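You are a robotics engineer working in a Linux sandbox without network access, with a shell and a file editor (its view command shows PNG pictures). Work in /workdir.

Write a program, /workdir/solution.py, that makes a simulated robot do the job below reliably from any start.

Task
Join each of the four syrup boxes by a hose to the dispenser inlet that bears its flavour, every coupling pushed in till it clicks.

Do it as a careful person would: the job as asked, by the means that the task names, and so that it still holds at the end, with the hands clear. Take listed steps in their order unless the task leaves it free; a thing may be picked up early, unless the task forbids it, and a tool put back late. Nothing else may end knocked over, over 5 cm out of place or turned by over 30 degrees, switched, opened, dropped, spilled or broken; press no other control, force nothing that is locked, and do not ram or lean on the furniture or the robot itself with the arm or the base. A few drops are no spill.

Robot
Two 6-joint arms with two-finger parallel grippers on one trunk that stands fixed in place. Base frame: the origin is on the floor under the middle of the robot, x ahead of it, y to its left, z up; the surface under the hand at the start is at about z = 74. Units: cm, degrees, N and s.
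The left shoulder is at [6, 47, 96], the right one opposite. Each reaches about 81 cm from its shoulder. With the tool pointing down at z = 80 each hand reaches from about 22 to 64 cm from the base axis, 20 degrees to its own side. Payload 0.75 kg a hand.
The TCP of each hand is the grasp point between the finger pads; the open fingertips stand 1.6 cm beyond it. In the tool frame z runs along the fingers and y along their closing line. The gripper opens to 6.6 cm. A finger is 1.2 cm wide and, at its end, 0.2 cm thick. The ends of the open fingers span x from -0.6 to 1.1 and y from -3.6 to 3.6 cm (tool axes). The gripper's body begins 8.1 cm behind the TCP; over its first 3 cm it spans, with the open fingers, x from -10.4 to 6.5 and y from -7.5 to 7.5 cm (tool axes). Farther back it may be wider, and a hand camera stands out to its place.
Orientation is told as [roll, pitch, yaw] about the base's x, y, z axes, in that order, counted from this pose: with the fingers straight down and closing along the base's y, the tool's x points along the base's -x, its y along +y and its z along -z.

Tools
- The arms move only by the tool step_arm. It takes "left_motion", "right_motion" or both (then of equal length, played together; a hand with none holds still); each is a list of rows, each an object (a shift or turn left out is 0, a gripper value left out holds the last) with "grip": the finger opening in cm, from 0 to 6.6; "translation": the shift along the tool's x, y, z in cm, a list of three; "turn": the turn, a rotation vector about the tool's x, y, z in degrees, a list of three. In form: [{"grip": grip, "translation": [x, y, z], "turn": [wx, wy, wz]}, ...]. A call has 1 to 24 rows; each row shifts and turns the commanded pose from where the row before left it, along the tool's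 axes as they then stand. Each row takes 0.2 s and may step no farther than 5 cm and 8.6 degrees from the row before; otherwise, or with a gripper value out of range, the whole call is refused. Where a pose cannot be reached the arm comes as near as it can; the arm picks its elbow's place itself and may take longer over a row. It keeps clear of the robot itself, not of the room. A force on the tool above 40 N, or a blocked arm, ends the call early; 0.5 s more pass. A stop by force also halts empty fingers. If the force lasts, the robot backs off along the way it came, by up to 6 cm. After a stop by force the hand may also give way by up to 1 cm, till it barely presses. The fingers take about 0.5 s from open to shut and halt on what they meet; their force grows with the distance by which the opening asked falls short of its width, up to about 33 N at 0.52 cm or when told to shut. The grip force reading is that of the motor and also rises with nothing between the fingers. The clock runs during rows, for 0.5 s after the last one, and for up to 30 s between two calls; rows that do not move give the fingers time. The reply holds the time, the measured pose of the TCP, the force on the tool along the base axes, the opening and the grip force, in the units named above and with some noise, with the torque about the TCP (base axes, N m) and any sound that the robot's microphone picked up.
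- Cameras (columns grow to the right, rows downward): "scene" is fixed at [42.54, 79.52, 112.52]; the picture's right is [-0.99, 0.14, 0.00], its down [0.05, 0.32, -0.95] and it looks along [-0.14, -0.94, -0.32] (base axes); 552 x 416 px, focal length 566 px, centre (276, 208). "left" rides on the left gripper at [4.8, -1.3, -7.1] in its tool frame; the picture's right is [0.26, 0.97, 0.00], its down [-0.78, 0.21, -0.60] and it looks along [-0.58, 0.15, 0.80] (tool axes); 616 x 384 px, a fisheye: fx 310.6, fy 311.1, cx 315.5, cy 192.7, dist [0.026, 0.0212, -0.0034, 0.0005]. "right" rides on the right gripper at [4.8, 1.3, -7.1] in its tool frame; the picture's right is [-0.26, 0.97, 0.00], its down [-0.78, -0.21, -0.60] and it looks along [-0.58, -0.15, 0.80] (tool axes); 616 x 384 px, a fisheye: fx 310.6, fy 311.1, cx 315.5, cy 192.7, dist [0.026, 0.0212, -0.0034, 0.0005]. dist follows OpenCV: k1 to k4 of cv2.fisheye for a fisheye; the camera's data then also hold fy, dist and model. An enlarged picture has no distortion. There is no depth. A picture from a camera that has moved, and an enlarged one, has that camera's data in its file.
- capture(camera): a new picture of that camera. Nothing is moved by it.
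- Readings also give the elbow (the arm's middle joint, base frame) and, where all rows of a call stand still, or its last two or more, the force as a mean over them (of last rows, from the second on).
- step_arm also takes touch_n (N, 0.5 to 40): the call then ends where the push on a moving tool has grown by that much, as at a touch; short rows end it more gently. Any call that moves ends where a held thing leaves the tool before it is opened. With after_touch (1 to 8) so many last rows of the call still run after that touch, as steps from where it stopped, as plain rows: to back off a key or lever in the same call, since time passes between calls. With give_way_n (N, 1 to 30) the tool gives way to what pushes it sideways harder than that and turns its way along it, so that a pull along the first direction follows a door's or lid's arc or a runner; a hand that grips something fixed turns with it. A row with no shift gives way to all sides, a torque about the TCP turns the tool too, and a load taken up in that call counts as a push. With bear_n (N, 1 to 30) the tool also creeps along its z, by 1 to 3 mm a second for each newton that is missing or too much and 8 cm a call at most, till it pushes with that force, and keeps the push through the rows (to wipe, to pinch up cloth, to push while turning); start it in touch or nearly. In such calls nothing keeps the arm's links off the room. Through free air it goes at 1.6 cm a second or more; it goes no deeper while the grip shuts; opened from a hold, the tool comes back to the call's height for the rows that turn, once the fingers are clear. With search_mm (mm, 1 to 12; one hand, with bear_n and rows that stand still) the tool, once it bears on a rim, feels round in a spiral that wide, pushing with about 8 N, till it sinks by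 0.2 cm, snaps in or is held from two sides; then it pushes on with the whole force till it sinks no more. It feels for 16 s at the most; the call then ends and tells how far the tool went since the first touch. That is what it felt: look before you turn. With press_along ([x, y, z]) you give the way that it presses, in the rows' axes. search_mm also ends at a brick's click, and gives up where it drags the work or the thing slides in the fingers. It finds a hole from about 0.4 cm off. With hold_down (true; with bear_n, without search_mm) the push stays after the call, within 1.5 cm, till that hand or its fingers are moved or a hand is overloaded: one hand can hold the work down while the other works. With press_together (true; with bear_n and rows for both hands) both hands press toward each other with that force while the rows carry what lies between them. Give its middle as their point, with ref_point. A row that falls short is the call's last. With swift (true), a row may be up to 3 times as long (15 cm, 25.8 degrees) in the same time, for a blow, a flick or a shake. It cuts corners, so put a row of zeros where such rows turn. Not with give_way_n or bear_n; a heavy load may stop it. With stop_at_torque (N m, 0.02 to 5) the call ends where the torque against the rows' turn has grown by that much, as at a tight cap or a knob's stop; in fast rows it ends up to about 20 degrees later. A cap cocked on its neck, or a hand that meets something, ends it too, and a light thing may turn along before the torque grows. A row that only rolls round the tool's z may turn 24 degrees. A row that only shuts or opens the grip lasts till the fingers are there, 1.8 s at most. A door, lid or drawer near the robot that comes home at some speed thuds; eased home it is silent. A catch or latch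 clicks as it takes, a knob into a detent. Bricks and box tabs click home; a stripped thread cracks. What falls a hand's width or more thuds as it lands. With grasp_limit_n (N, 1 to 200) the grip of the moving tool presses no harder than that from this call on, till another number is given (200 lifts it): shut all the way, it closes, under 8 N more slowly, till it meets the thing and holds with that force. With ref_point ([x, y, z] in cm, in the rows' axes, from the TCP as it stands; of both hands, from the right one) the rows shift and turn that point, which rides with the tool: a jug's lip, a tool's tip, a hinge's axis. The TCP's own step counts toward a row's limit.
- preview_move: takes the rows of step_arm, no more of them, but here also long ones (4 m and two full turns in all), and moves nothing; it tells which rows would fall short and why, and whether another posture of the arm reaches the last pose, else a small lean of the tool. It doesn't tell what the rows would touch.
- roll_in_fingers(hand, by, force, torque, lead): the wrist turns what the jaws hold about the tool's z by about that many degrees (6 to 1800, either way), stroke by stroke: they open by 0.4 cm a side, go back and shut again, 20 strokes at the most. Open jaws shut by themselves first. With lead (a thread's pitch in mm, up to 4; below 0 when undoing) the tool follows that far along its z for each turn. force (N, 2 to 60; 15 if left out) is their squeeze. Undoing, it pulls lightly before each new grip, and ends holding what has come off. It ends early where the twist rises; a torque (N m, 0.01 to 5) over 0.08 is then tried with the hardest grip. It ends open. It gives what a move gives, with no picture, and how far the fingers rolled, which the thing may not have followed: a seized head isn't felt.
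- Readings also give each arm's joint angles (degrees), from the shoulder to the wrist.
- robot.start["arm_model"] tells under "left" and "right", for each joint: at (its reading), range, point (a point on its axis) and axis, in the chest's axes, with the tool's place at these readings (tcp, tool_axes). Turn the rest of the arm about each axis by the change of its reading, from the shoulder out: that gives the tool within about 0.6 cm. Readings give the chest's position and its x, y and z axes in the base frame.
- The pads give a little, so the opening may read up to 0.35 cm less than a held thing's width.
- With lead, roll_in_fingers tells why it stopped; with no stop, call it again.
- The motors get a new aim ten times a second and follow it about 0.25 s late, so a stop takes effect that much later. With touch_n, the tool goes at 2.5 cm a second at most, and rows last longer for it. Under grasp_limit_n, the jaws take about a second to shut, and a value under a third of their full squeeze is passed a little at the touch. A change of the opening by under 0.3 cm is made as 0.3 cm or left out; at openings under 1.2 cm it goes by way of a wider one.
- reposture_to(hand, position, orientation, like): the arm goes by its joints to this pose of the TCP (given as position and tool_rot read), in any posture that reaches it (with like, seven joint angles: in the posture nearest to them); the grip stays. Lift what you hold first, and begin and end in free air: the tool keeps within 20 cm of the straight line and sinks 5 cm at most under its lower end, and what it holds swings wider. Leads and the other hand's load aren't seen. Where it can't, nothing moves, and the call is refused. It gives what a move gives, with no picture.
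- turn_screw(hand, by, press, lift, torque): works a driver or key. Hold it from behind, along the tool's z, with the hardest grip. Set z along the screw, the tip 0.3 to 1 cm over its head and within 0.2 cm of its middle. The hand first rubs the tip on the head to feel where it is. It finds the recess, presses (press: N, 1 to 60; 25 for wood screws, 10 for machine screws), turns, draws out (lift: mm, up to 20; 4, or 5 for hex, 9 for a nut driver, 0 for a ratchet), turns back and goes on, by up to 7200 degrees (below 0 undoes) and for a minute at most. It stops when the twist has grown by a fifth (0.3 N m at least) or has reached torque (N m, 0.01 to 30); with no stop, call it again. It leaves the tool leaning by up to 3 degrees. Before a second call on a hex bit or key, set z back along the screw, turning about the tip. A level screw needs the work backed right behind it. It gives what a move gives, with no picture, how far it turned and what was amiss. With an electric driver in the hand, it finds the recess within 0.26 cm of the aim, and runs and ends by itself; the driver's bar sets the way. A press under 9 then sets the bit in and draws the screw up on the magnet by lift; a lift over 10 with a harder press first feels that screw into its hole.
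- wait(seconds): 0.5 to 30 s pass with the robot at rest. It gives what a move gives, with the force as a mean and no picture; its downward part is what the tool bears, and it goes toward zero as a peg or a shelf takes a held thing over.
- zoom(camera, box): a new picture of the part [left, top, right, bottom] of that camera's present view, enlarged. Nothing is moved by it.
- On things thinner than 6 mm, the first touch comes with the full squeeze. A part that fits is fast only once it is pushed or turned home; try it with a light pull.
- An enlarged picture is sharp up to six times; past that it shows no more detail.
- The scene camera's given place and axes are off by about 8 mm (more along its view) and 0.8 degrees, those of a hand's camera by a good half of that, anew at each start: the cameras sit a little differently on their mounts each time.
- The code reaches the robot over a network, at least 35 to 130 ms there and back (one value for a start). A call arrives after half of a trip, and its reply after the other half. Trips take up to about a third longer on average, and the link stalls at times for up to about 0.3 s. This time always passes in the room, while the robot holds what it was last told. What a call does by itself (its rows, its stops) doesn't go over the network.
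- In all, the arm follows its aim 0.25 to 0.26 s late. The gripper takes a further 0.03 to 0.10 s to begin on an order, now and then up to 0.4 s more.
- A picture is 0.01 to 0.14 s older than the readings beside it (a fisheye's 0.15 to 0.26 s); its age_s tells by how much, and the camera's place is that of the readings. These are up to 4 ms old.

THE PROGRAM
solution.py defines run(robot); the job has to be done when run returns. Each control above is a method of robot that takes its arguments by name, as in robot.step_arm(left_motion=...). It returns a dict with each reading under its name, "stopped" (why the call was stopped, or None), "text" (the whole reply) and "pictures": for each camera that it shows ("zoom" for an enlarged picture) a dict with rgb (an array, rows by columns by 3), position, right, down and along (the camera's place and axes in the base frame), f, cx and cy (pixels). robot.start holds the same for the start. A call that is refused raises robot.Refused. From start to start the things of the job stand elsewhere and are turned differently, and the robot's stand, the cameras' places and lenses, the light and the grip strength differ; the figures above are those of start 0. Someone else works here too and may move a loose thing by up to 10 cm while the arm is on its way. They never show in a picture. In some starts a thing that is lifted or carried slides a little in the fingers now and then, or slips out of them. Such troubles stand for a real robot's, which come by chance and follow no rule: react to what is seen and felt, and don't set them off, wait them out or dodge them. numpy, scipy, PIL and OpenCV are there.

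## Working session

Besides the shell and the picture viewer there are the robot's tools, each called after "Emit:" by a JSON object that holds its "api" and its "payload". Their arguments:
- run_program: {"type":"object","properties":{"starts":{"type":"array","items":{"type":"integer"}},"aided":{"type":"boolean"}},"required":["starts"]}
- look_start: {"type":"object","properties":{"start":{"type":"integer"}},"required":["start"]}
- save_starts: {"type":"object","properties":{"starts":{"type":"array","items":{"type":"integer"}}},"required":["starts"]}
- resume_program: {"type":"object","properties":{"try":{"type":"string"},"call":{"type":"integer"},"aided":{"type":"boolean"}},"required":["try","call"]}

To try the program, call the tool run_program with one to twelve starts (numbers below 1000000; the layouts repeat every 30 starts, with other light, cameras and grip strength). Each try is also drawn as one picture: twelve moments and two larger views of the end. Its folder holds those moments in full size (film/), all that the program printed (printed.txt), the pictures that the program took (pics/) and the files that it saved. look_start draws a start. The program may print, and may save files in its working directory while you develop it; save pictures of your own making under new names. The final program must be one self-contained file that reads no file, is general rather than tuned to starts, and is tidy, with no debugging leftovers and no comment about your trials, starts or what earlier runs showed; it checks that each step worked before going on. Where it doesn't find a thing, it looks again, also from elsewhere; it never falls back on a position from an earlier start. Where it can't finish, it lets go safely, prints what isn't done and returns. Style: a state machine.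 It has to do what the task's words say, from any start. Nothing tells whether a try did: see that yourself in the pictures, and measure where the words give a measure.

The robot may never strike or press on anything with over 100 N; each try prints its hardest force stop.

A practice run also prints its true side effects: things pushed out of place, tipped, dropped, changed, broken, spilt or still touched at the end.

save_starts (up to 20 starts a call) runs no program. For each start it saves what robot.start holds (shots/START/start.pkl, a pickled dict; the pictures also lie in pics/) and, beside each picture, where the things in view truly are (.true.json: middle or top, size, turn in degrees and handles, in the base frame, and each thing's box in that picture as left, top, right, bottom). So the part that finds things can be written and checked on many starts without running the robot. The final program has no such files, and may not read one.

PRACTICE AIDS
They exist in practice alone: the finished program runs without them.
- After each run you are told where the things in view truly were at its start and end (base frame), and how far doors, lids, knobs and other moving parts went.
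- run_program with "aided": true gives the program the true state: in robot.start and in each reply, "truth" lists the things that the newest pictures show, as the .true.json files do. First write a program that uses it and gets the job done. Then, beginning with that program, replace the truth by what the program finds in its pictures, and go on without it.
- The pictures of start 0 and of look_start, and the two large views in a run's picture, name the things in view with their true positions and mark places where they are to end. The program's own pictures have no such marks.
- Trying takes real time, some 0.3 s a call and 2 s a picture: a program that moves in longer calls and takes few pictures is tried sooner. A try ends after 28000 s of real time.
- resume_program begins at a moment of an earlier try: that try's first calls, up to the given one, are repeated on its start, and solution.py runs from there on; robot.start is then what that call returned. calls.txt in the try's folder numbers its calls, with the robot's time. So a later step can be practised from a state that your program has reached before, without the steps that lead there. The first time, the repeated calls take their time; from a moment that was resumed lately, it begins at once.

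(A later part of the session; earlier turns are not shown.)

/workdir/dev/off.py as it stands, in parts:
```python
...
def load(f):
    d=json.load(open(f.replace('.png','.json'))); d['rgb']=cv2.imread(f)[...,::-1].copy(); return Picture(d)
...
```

Emit:
{"api": "run_program", "payload": {"starts": [154,130,131,132,133,134,135,136,137,138], "aided": false}}

```text
start 154: the program ran to its end; ended at 1388 s after 1076 calls; force stops 0; side effects: none; picture: runs/066_start154/film.png
truly, at the start (base frame, cm): syrup hose middle [36.9, 37.4, 74.7]; hose coupling middle [27.8, 24.1, 74.9], turned 156.0 degrees; hose coupling middle [33.7, 21.6, 74.9], turned 159.0 degrees; syrup hose middle [42.8, 32.5, 74.7]; hose coupling middle [42.3, 16.0, 74.9], turned 7.0 degrees; hose coupling middle [49.8, 18.1, 74.9], turned 13.0 degrees; syrup hose middle [27.2, -15.2, 74.5]; hose coupling middle [26.3, 0.9, 74.9], turned 171.0 degrees; hose coupling middle [32.7, 0.0, 74.9], turned 170.0 degrees; syrup hose middle [38.0, -20.5, 74.5]; hose coupling middle [38.0, -4.4, 74.9], turned 168.0 degrees; hose coupling middle [44.2, -5.6, 74.9], turned 167.0 degrees; grape syrup box middle [60.6, 29.7, 79.7], turned -91.0 degrees; drip mat middle [39.4, 9.9, 74.2], turned -91.0 degrees; syrup dispenser middle [62.9, 10.0, 89.0], turned -90.0 degrees; lemon syrup box middle [62.9, 43.5, 79.7], turned -90.0 degrees
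truly, at the end (base frame, cm): syrup hose middle [34.8, 18.2, 77.4]; hose coupling middle [47.6, 29.8, 78.2], turned -98.0 degrees; hose coupling middle [49.9, 7.6, 78.2], turned -92.0 degrees; syrup hose middle [36.7, 28.3, 77.1]; hose coupling middle [49.9, 43.5, 78.2], turned -90.0 degrees; hose coupling middle [49.9, 12.5, 78.2], turned -91.0 degrees; syrup hose middle [37.1, 4.3, 77.0]; hose coupling middle [49.8, -9.9, 78.2], turned 78.0 degrees; hose coupling middle [49.9, 17.5, 78.2], turned 87.0 degrees; syrup hose middle [35.3, -10.5, 76.6]; hose coupling middle [49.9, 2.5, 78.2], turned 91.0 degrees; hose coupling middle [49.6, -24.3, 78.2], turned 81.0 degrees; lemon syrup box middle [62.9, 43.5, 79.7], turned -90.0 degrees; grape syrup box middle [60.7, 29.7, 79.7], turned -91.0 degrees; peach syrup box middle [62.5, -25.7, 79.7], turned -96.0 degrees; drip mat middle [39.5, 9.9, 74.2], turned -91.0 degrees
Setback in the step pick: stopped in row 7 (left hand): the held thing left the tool; the commanded pose is now the measured one

start 130: the program ran to its end; ended at 2064 s after 1538 calls; force stops 0; side effects: none; picture: runs/066_start130/film.png
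truly, at the start (base frame, cm): syrup hose middle [23.5, 16.7, 74.5]; hose coupling middle [21.3, 0.8, 74.9], turned -178.0 degrees; hose coupling middle [27.6, 1.1, 74.9], turned -180.0 degrees; syrup hose middle [37.2, 19.4, 74.5]; hose coupling middle [34.0, 3.6, 74.9], turned 179.0 degrees; hose coupling middle [40.4, 3.6, 74.9], turned 177.0 degrees; syrup hose middle [25.1, -42.8, 74.7]; hose coupling middle [22.8, -26.5, 74.9], turned -2.0 degrees; hose coupling middle [29.4, -27.7, 74.9], turned -1.0 degrees; syrup hose middle [32.8, -36.8, 74.7]; hose coupling middle [33.5, -21.0, 74.9], turned -18.0 degrees; hose coupling middle [39.9, -21.9, 74.9], turned 164.0 degrees; drip mat middle [35.6, -10.0, 74.2], turned -91.0 degrees; grape syrup box middle [56.7, 10.2, 79.7], turned -91.0 degrees; syrup dispenser middle [57.9, -10.0, 89.0], turned -90.0 degrees; lemon syrup box middle [55.6, 23.7, 79.7], turned -90.0 degrees
truly, at the end (base frame, cm): syrup hose middle [31.5, -1.3, 76.0]; hose coupling middle [43.7, 10.5, 78.2], turned -94.0 degrees; hose coupling middle [44.9, -12.4, 78.2], turned 119.0 degrees; syrup hose middle [30.4, 7.1, 77.2]; hose coupling middle [42.5, 23.6, 78.2], turned 93.0 degrees; hose coupling middle [44.9, -7.5, 78.2], turned 90.0 degrees; syrup hose middle [31.4, -16.7, 77.1]; hose coupling middle [44.9, -30.0, 78.2], turned -89.0 degrees; hose coupling middle [44.9, -2.6, 78.2], turned -69.0 degrees; syrup hose middle [31.6, -30.6, 77.8]; hose coupling middle [44.9, -17.5, 78.2], turned -90.0 degrees; hose coupling middle [44.9, -43.6, 78.2], turned 93.0 degrees; peach syrup box middle [58.0, -43.5, 79.7], turned -90.0 degrees; mint syrup box middle [58.0, -30.0, 79.7], turned -90.0 degrees; lemon syrup box middle [55.6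, 23.7, 79.7], turned -90.0 degrees; drip mat middle [34.9, -9.0, 74.2], turned -95.0 degrees
Setback in the step draw_free: the hose is caught
Setback in the step draw_free: the hose is caught
Setback in the step go_to_coupling: the hoses no longer lie as they did
Setback in the step go_to_coupling: the hoses no longer lie as they did
Setback in the step go_to_coupling: the hoses no longer lie as they did
Setback in the step go_to_coupling: the hoses no longer lie as they did
Setback in the step go_to_coupling: the hose does not lie where it was
Setback in the step go_to_coupling: the hoses no longer lie as they did
Setback in the step go_to_coupling: the hoses no longer lie as they did
Setback in the step go_to_coupling: the hoses no longer lie as they did
Setback in the step go_to_coupling: the hoses no longer lie as they did
Setback in the step go_to_coupling: the hoses no longer lie as they did
Setback in the step go_to_coupling: the hoses no longer lie as they did
Setback in the step pick: the hose does not lie where it was
Setback in the step go_to_coupling: the hose does not lie where it was
Setback in the step pick: the fingers do not hold what they should
Setback in the step go_to_coupling: the hoses no longer lie as they did
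Setback in the step go_to_coupling: the hoses no longer lie as they did
Setback in the step go_to_coupling: the hoses no longer lie as they did
Setback in the step go_to_coupling: the hoses no longer lie as they did
Setback in the step go_to_coupling: the hoses no longer lie as they did
Setback in the step go_to_coupling: the hose does not lie where it was
Setback in the step go_to_coupling: the hoses no longer lie as they did
Setback in the step pick: the fingers do not hold what they should
Setback in the step go_to_coupling: the hoses no longer lie as they did
Setback in the step pick: the fingers do not hold what they should
Setback in the step choose: no coupling can be grasped
Setback in the step pick: a pose is out of reach
Setback in the step go_to_coupling: the hoses no longer lie as they did
Setback in the step go_to_coupling: the hoses no longer lie as they did
Setback in the step go_to_coupling: the hoses no longer lie as they did
Setback in the step go_to_coupling: the coupling does not lie open where it was
Setback in the step go_to_coupling: the hose does not lie where it was

start 131: the program ran to its end; ended at 1137 s after 886 calls; force stops 0; side effects: none; picture: runs/066_start131/film.png
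truly, at the start (base frame, cm): syrup hose middle [31.9, 36.7, 74.5]; hose coupling middle [33.8, 20.7, 74.9], turned -162.0 degrees; hose coupling middle [39.9, 22.6, 74.9], turned -163.0 degrees; syrup hose middle [50.4, 32.3, 74.5]; hose coupling middle [45.3, 16.9, 74.9], turned 172.0 degrees; hose coupling middle [51.7, 16.2, 74.9], turned 170.0 degrees; syrup hose middle [35.5, -24.2, 74.5]; hose coupling middle [31.9, -8.5, 74.9], turned -179.0 degrees; hose coupling middle [38.3, -8.3, 74.9], turned 180.0 degrees; syrup hose middle [52.2, -21.4, 74.5]; hose coupling middle [46.1, -6.9, 74.9], turned -162.0 degrees; hose coupling middle [52.1, -4.9, 74.9], turned -163.0 degrees; drip mat middle [44.7, 5.5, 74.2], turned -88.0 degrees; grape syrup box middle [66.6, 25.1, 79.7], turned -88.0 degrees; mint syrup box middle [67.9, -15.0, 79.7], turned -90.0 degrees; syrup dispenser middle [67.9, 5.0, 89.0], turned -90.0 degrees
truly, at the end (base frame, cm): syrup hose middle [41.0, 13.1, 76.7]; hose coupling middle [53.7, 24.7, 78.2], turned -92.0 degrees; hose coupling middle [54.8, 2.6, 78.2], turned 89.0 degrees; syrup hose middle [41.3, 23.1, 77.3]; hose coupling middle [53.4, 39.0, 78.2], turned -94.0 degrees; hose coupling middle [54.9, 7.5, 78.2], turned 89.0 degrees; syrup hose middle [42.1, -0.7, 77.0]; hose coupling middle [54.8, -14.9, 78.2], turned 82.0 degrees; hose coupling middle [54.9, 12.5, 78.2], turned 83.0 degrees; syrup hose middle [39.7, -14.4, 76.8]; hose coupling middle [54.8, -2.6, 78.2], turned 91.0 degrees; hose coupling middle [53.4, -28.7, 78.2], turned 83.0 degrees; lemon syrup box middle [66.5, 39.1, 79.7], turned -90.0 degrees
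Setback in the step pick: the coupling does not lie open where it was

start 132: the program ran to its end; ended at 1216 s after 907 calls; force stops 0; side effects: none; picture: runs/066_start132/film.png
truly, at the start (base frame, cm): syrup hose middle [33.2, 24.8, 74.5]; hose coupling middle [32.4, 8.7, 74.9], turned -173.0 degrees; hose coupling middle [38.7, 9.7, 74.9], turned -175.0 degrees; syrup hose middle [48.1, 27.7, 74.5]; hose coupling middle [46.3, 11.7, 74.9], turned -176.0 degrees; hose coupling middle [52.7, 12.2, 74.9], turned -178.0 degrees; syrup hose middle [37.1, -29.6, 74.5]; hose coupling middle [31.8, -14.3, 74.9], turned -174.0 degrees; hose coupling middle [38.0, -13.5, 74.9], turned 160.0 degrees; syrup hose middle [43.9, -32.4, 74.8]; hose coupling middle [45.4, -16.5, 74.9], turned 167.0 degrees; hose coupling middle [48.7, -17.3, 74.9], turned 173.0 degrees; drip mat middle [44.4, -0.5, 74.2], turned -85.0 degrees; mint syrup box middle [66.6, -19.5, 79.7], turned -92.0 degrees; syrup dispenser middle [67.9, 0.0, 89.0], turned -90.0 degrees
truly, at the end (base frame, cm): syrup hose middle [41.8, 8.8, 76.4]; hose coupling middle [54.5, 20.2, 78.2], turned 91.0 degrees; hose coupling middle [54.9, -2.5, 78.2], turned 102.0 degrees; syrup hose middle [40.0, 17.0, 77.6]; hose coupling middle [50.9, 33.1, 78.2], turned 93.0 degrees; hose coupling middle [54.8, 2.6, 78.2], turned -94.0 degrees; syrup hose middle [40.5, -4.6, 76.9]; hose coupling middle [53.6, -19.0, 78.2], turned 84.0 degrees; hose coupling middle [54.8, 7.5, 78.2], turned 91.0 degrees; syrup hose middle [40.0, -20.3, 76.4]; hose coupling middle [54.9, -7.5, 78.2], turned 90.0 degrees; hose coupling middle [54.0, -33.8, 78.2], turned -91.0 degrees; lemon syrup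 box middle [63.9, 33.4, 79.7], turned -89.0 degrees
Setback in the step pick: a finger has come down on something
Setback in the step pick: a finger has come down on something
Setback in the step pick: a finger has come down on something

start 133: the program ran to its end; ended at 1513 s after 1116 calls; force stops 0; side effects: none; picture: runs/066_start133/film.png
truly, at the start (base frame, cm): syrup hose middle [26.3, 17.8, 74.5]; hose coupling middle [23.9, 1.8, 74.9], turned -179.0 degrees; hose coupling middle [30.3, 2.1, 74.9], turned 180.0 degrees; syrup hose middle [38.6, 19.1, 74.5]; hose coupling middle [34.1, 3.6, 74.9], turned 174.0 degrees; hose coupling middle [40.5, 3.1, 74.9], turned 172.0 degrees; syrup hose middle [32.6, -40.4, 74.7]; hose coupling middle [24.1, -26.2, 74.9], turned 24.0 degrees; hose coupling middle [30.0, -25.1, 74.9], turned -50.0 degrees; syrup hose middle [40.0, -37.4, 74.7]; hose coupling middle [36.4, -22.4, 74.9], turned 177.0 degrees; hose coupling middle [42.7, -20.9, 74.9], turned -179.0 degrees; drip mat middle [33.3, -10.0, 74.2], turned -81.0 degrees; grape syrup box middle [57.9, 10.0, 79.7], turned -90.0 degrees; syrup dispenser middle [57.9, -10.0, 89.0], turned -90.0 degrees; lemon syrup box middle [54.0, 23.8, 79.7], turned -90.0 degrees
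truly, at the end (base frame, cm): syrup hose middle [32.0, -1.2, 76.0]; hose coupling middle [45.0, 10.0, 78.2], turned -100.0 degrees; hose coupling middle [44.9, -12.5, 78.2], turned 92.0 degrees; syrup hose middle [30.2, 7.3, 77.5]; hose coupling middle [41.0, 23.8, 78.2], turned 93.0 degrees; hose coupling middle [44.9, -7.5, 78.2], turned 90.0 degrees; syrup hose middle [32.7, -16.1, 76.6]; hose coupling middle [44.9, -29.9, 78.2], turned -89.0 degrees; hose coupling middle [44.9, -2.6, 78.2], turned 90.0 degrees; syrup hose middle [30.8, -29.9, 77.1]; hose coupling middle [44.8, -43.4, 78.2], turned -87.0 degrees; hose coupling middle [44.8, -17.5, 78.2], turned 90.0 degrees; peach syrup box middle [57.9, -43.2, 79.7], turned -89.0 degrees; mint syrup box middle [57.9, -30.0, 79.7], turned -90.0 degrees; lemon syrup box middle [54.0, 23.8, 79.7], turned -90.0 degrees; drip mat middle [33.2, -10.2, 74.2], turned -82.0 degrees
Setback in the step press: the coupling does not click

start 134: the program ran to its end; ended at 1037 s after 831 calls; force stops 0; side effects: none; picture: runs/066_start134/film.png
truly, at the start (base frame, cm): syrup hose middle [32.7, 28.4, 74.8]; hose coupling middle [28.6, 13.8, 74.9], turned 180.0 degrees; hose coupling middle [34.1, 11.6, 75.0], turned -164.0 degrees; syrup hose middle [37.8, 24.6, 74.5]; hose coupling middle [41.7, 8.9, 74.9], turned 27.0 degrees; hose coupling middle [47.4, 11.7, 74.9], turned -157.0 degrees; syrup hose middle [33.8, -31.3, 74.7]; hose coupling middle [27.4, -16.8, 74.9], turned 13.0 degrees; hose coupling middle [32.9, -15.0, 74.9], turned 13.0 degrees; syrup hose middle [41.8, -29.2, 74.5]; hose coupling middle [40.1, -13.2, 74.9], turned 177.0 degrees; hose coupling middle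 [46.4, -13.7, 74.9], turned 173.0 degrees; drip mat middle [40.3, -1.2, 74.2], turned -90.0 degrees; mint syrup box middle [62.5, -20.7, 79.7], turned -90.0 degrees; syrup dispenser middle [62.9, 0.0, 89.0], turned -90.0 degrees; grape syrup box middle [62.9, 20.0, 79.7], turned -90.0 degrees
truly, at the end (base frame, cm): syrup hose middle [36.9, 8.7, 76.4]; hose coupling middle [49.9, 20.0, 78.2], turned -95.0 degrees; hose coupling middle [50.0, -2.5, 78.2], turned 91.0 degrees; syrup hose middle [35.6, 17.8, 76.4]; hose coupling middle [49.9, 2.5, 78.2], turned -92.0 degrees; hose coupling middle [48.7, 33.5, 78.2], turned 91.0 degrees; syrup hose middle [36.3, -6.0, 77.1]; hose coupling middle [49.4, -20.7, 78.2], turned 84.0 degrees; hose coupling middle [49.9, 7.5, 78.2], turned 90.0 degrees; syrup hose middle [36.5, -19.7, 76.8]; hose coupling middle [49.9, -7.5, 78.2], turned 90.0 degrees; hose coupling middle [47.7, -33.8, 78.2], turned 84.0 degrees; peach syrup box middle [60.7, -34.7, 79.7], turned -94.0 degrees; lemon syrup box middle [61.7, 33.0, 79.7], turned -92.0 degrees
Setback in the step go_to_coupling: the coupling does not lie open where it was

start 135: the program ran to its end; ended at 945 s after 751 calls; force stops 0; side effects: none; picture: runs/066_start135/film.png
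truly, at the start (base frame, cm): syrup hose middle [34.8, 23.8, 74.5]; hose coupling middle [31.9, 7.9, 74.9], turned 180.0 degrees; hose coupling middle [38.3, 8.0, 74.9], turned 178.0 degrees; syrup hose middle [45.0, 23.1, 74.5]; hose coupling middle [43.7, 7.0, 74.9], turned -174.0 degrees; hose coupling middle [50.1, 7.8, 74.9], turned -176.0 degrees; syrup hose middle [31.5, -32.5, 74.5]; hose coupling middle [32.8, -16.4, 74.9], turned -16.0 degrees; hose coupling middle [39.0, -18.2, 74.9], turned -16.0 degrees; syrup hose middle [41.5, -31.5, 74.5]; hose coupling middle [44.1, -15.6, 74.9], turned 158.0 degrees; hose coupling middle [50.1, -17.8, 74.9], turned 157.0 degrees; drip mat middle [42.4, -4.9, 74.2], turned -93.0 degrees; mint syrup box middle [67.0, -24.7, 79.7], turned -93.0 degrees; grape syrup box middle [67.9, 15.0, 79.7], turned -90.0 degrees; syrup dispenser middle [67.9, -5.0, 89.0], turned -90.0 degrees
truly, at the end (base frame, cm): syrup hose middle [41.9, 3.8, 76.0]; hose coupling middle [54.8, 15.0, 78.2], turned -93.0 degrees; hose coupling middle [54.9, -7.4, 78.2], turned -114.0 degrees; syrup hose middle [41.1, 13.0, 76.3]; hose coupling middle [54.9, -2.5, 78.2], turned -94.0 degrees; hose coupling middle [54.9, 28.5, 78.2], turned -91.0 degrees; syrup hose middle [41.1, -9.7, 77.1]; hose coupling middle [53.9, -23.9, 78.2], turned 80.0 degrees; hose coupling middle [54.9, 2.5, 78.2], turned 89.0 degrees; syrup hose middle [40.3, -25.5, 76.4]; hose coupling middle [54.9, -12.5, 78.1], turned -85.0 degrees; hose coupling middle [54.8, -38.5, 78.2], turned -89.0 degrees

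start 136: the program ran to its end; ended at 2789 s after 2320 calls; force stops 0; side effects: none; picture: runs/066_start136/film.png
truly, at the start (base frame, cm): syrup hose middle [40.8, 33.4, 74.7]; hose coupling middle [34.3, 18.5, 74.9], turned 167.0 degrees; hose coupling middle [40.0, 17.4, 74.9], turned 167.0 degrees; syrup hose middle [47.1, 34.1, 74.6]; hose coupling middle [47.0, 17.9, 74.9], turned 8.0 degrees; hose coupling middle [53.1, 19.3, 74.9], turned 12.0 degrees; syrup hose middle [39.4, -25.8, 74.6]; hose coupling middle [33.2, -10.8, 74.9], turned 11.0 degrees; hose coupling middle [39.5, -9.8, 74.9], turned 13.0 degrees; syrup hose middle [46.1, -23.8, 74.7]; hose coupling middle [45.4, -8.1, 74.9], turned 171.0 degrees; hose coupling middle [50.8, -8.2, 74.9], turned 172.0 degrees; drip mat middle [42.8, 4.1, 74.2], turned -97.0 degrees; grape syrup box middle [67.9, 25.0, 79.7], turned -90.0 degrees; mint syrup box middle [65.4, -15.2, 79.7], turned -88.0 degrees; syrup dispenser middle [67.9, 5.0, 89.0], turned -90.0 degrees
truly, at the end (base frame, cm): syrup hose middle [42.0, 13.9, 76.1]; hose coupling middle [54.9, 25.0, 78.2], turned -92.0 degrees; hose coupling middle [54.9, 2.6, 78.2], turned 91.0 degrees; syrup hose middle [40.6, 20.6, 76.6]; hose coupling middle [54.3, 36.7, 78.2], turned 116.0 degrees; hose coupling middle [54.8, 7.5, 78.2], turned -89.0 degrees; syrup hose middle [34.9, -18.2, 68.4]; hose coupling middle [52.5, -15.6, 78.1], turned -82.0 degrees; syrup hose middle [41.4, -14.9, 77.1]; hose coupling middle [54.8, -28.4, 78.2], turned -91.0 degrees; hose coupling middle [55.0, -2.5, 78.2], turned 91.0 degrees; lemon syrup box middle [66.0, 42.7, 79.7], turned -63.0 degrees
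Setback in the step choose: no coupling can be grasped
Setback in the step choose: no coupling can be grasped
Setback in the step choose: no coupling can be grasped
Setback in the step choose: no coupling can be grasped
Setback in the step choose: no coupling can be grasped
Setback in the step choose: no coupling can be grasped
Setback in the step choose: no coupling can be grasped
Setback in the step choose: no coupling can be grasped
Setback in the step choose: no coupling can be grasped
Setback in the step choose: no coupling can be grasped
Setback in the step choose: no coupling can be grasped
Setback in the step choose: no coupling can be grasped
Setback in the step choose: no coupling can be grasped
Setback in the step choose: no coupling can be grasped
Setback in the step go_to_coupling: the hoses no longer lie as they did
Setback in the step choose: it is not clear which coupling ends the hose
Setback in the step go_to_coupling: the hoses no longer lie as they did
Setback in the step go_to_coupling: the hoses no longer lie as they did
Setback in the step draw_free: the hose is caught
Setback in the step draw_free: the hose is caught
Setback in the step choose: no coupling can be grasped
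Setback in the step choose: no coupling can be grasped
Setback in the step draw_free: the hose is caught
Setback in the step draw_free: the hose is caught
Setback in the step choose: no coupling can be grasped
Setback in the step choose: no coupling can be grasped
Setback in the step draw_free: the hose is caught
Setback in the step draw_free: the hose is caught
Setback in the step draw_free: the hose is caught
Setback in the step choose: no coupling can be grasped
Setback in the step draw_free: the hose is caught
Setback in the step choose: no coupling can be grasped
Setback in the step choose: no coupling can be grasped
Setback in the step choose: no coupling can be grasped
Setback in the step draw_free: the hose is caught
Setback in the step draw_free: the hose is caught
Not done: no coupling has clicked into the mint inlet.

start 137: the program ran to its end; ended at 1009 s after 798 calls; force stops 0; side effects: none; picture: runs/066_start137/film.png
truly, at the start (base frame, cm): syrup hose middle [28.1, 33.2, 74.5]; hose coupling middle [28.2, 17.1, 74.9], turned -170.0 degrees; hose coupling middle [34.5, 18.4, 74.9], turned -171.0 degrees; syrup hose middle [39.8, 32.0, 74.5]; hose coupling middle [38.7, 15.9, 74.9], turned -174.0 degrees; hose coupling middle [45.1, 16.8, 74.9], turned -176.0 degrees; syrup hose middle [35.2, -25.9, 74.5]; hose coupling middle [28.5, -11.2, 74.9], turned -167.0 degrees; hose coupling middle [34.8, -9.7, 74.9], turned -168.0 degrees; syrup hose middle [43.8, -25.0, 74.5]; hose coupling middle [39.1, -9.5, 74.9], turned 13.0 degrees; hose coupling middle [45.5, -9.0, 74.9], turned 12.0 degrees; drip mat middle [39.2, 5.0, 74.2], turned -101.0 degrees; mint syrup box middle [62.2, -15.0, 79.7], turned -86.0 degrees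; grape syrup box middle [60.9, 24.9, 79.7], turned -87.0 degrees; syrup dispenser middle [62.9, 5.0, 89.0], turned -90.0 degrees
truly, at the end (base frame, cm): syrup hose middle [35.7, 12.5, 76.1]; hose coupling middle [47.9, 24.1, 78.2], turned -89.0 degrees; hose coupling middle [49.8, 2.5, 78.2], turned -94.0 degrees; syrup hose middle [35.4, 22.7, 76.4]; hose coupling middle [50.0, 7.5, 78.2], turned -122.0 degrees; hose coupling middle [48.2, 39.0, 78.2], turned 99.0 degrees; syrup hose middle [38.1, -1.7, 76.1]; hose coupling middle [49.2, -15.9, 78.2], turned -59.0 degrees; hose coupling middle [49.9, 12.4, 78.2], turned -86.0 degrees; syrup hose middle [35.4, -15.5, 76.2]; hose coupling middle [49.9, -2.5, 78.2], turned -14.0 degrees; hose coupling middle [49.9, -28.5, 78.2], turned 86.0 degrees; lemon syrup box middle [61.2, 39.5, 79.7], turned -88.0 degrees; grape syrup box middle [60.9, 24.9, 79.7], turned -87.0 degrees; peach syrup box middle [62.9, -28.5, 79.7], turned -90.0 degrees
Setback in the step pick: stopped in row 7 (right hand): the held thing left the tool; the commanded pose is now the measured one

start 138: the program ran to its end; ended at 926 s after 729 calls; force stops 0; side effects: none; picture: runs/066_start138/film.png
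truly, at the start (base frame, cm): syrup hose middle [26.4, 27.9, 74.5]; hose coupling middle [28.9, 12.0, 74.9], turned -160.0 degrees; hose coupling middle [34.9, 14.2, 74.9], turned -160.0 degrees; syrup hose middle [45.2, 29.0, 74.5]; hose coupling middle [40.2, 13.6, 74.9], turned 172.0 degrees; hose coupling middle [46.6, 12.9, 74.9], turned 170.0 degrees; syrup hose middle [30.8, -25.6, 74.5]; hose coupling middle [27.0, -9.9, 74.9], turned -179.0 degrees; hose coupling middle [33.4, -9.7, 74.9], turned -180.0 degrees; syrup hose middle [39.3, -27.6, 74.5]; hose coupling middle [37.5, -11.6, 74.9], turned 174.0 degrees; hose coupling middle [43.8, -12.1, 74.9], turned 173.0 degrees; drip mat middle [39.0, -0.3, 74.2], turned -88.0 degrees; mint syrup box middle [61.4, -20.8, 79.7], turned -90.0 degrees; grape syrup box middle [62.8, 20.3, 79.7], turned -88.0 degrees; lemon syrup box middle [62.9, 33.5, 79.7], turned -90.0 degrees
truly, at the end (base frame, cm): syrup hose middle [36.7, 8.5, 76.3]; hose coupling middle [49.7, 19.8, 78.2], turned -90.0 degrees; hose coupling middle [49.8, -2.5, 78.2], turned 91.0 degrees; syrup hose middle [36.1, 17.9, 76.4]; hose coupling middle [49.9, 2.5, 78.2], turned 91.0 degrees; hose coupling middle [49.9, 33.5, 78.2], turned 93.0 degrees; syrup hose middle [36.4, -5.8, 77.0]; hose coupling middle [48.5, -20.8, 78.2], turned -86.0 degrees; hose coupling middle [49.9, 7.5, 78.2], turned 89.0 degrees; syrup hose middle [35.3, -20.6, 76.5]; hose coupling middle [49.8, -7.5, 78.2], turned -89.0 degrees; hose coupling middle [49.8, -33.5, 78.2], turned -88.0 degrees; lemon syrup box middle [62.9, 33.5, 79.7], turned -90.0 degrees; peach syrup box middle [62.9, -33.5, 79.7], turned -90.0 degrees
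```

View /workdir/runs/066_start136/film.png

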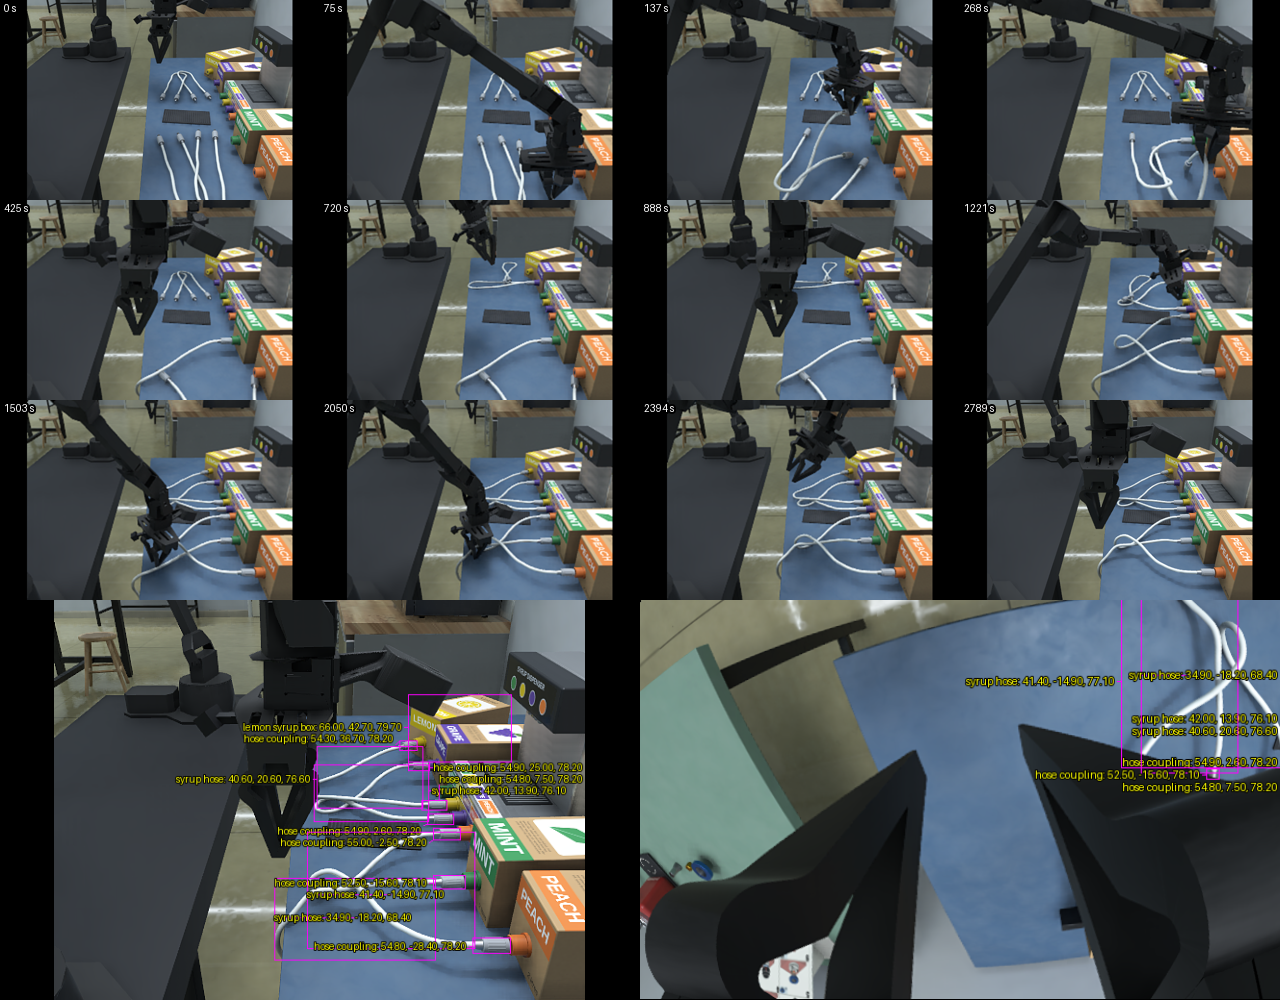

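View /workdir/runs/066_start130/film.png

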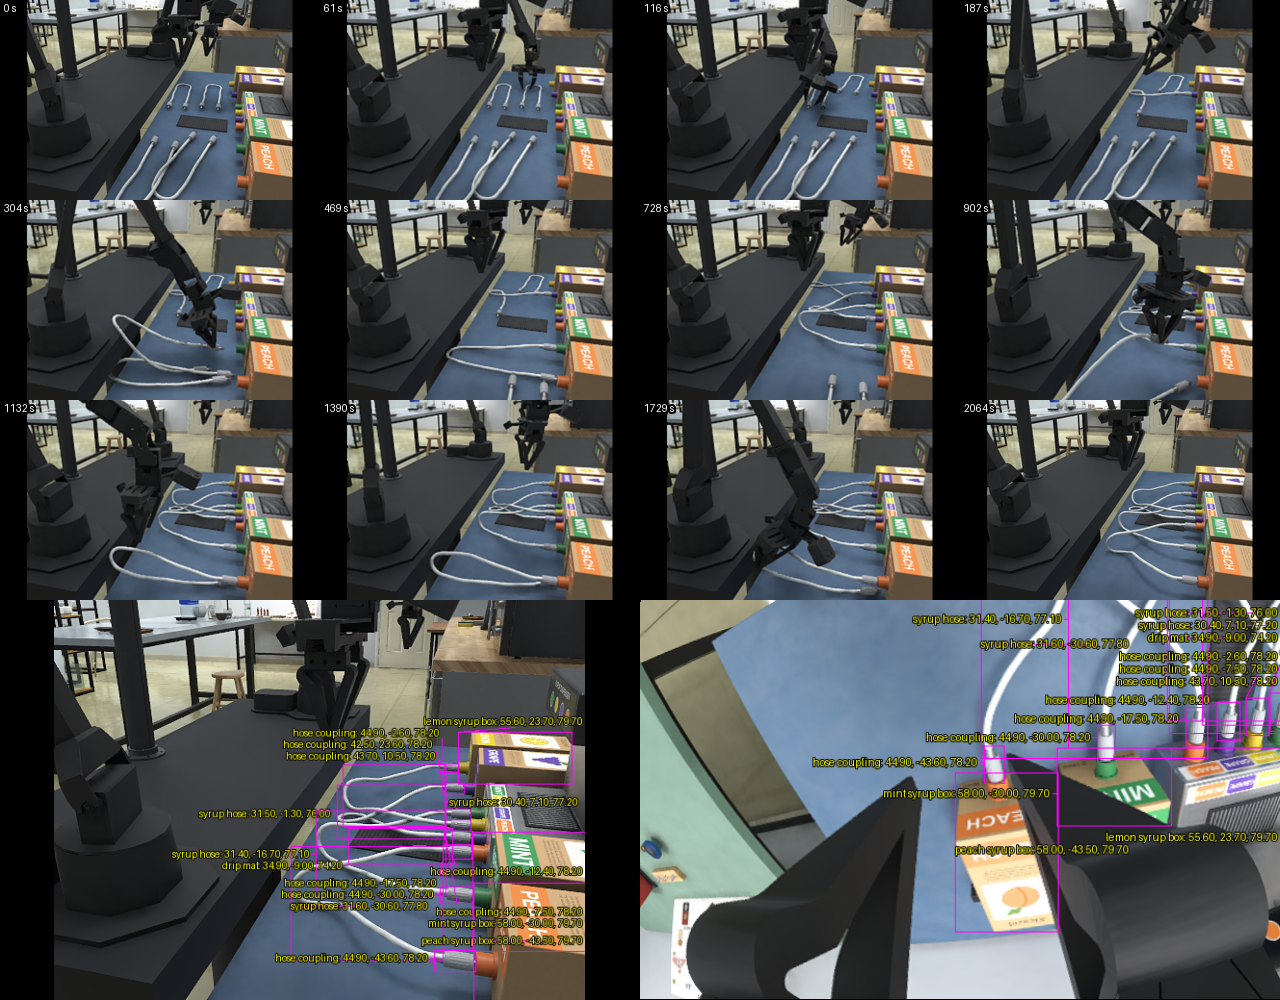

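```bash
cd /workdir; cmp solution.py dev/final_066.py && cmp solution.py runs/066_start138/solution.py && echo same; grep -l "left the tool" runs/066*/printed.txt; grep -c "do not hold" runs/066*/printed.txt; python3 - <<'E'
import json,glob
for f in glob.glob('shots/16/*.true.json')+glob.glob('shots/16/pics/*.true.json'):
    t=json.load(open(f)); t=t if isinstance(t,list) else t.get('things',[])
    print(f,[(x['name'],x['centre'],x.get('yaw')) for x in t if 'lemon' in x['name']])
E
```

```text
same
runs/066_start137/printed.txt
runs/066_start154/printed.txt
runs/066_start130/printed.txt:3
runs/066_start131/printed.txt:0
runs/066_start132/printed.txt:0
runs/066_start133/printed.txt:0
runs/066_start134/printed.txt:0
runs/066_start135/printed.txt:0
runs/066_start136/printed.txt:0
runs/066_start137/printed.txt:0
runs/066_start138/printed.txt:0
runs/066_start154/printed.txt:0
shots/16/pics/000_scene.true.json []
shots/16/pics/000_right.true.json []
shots/16/pics/000_left.true.json []
```

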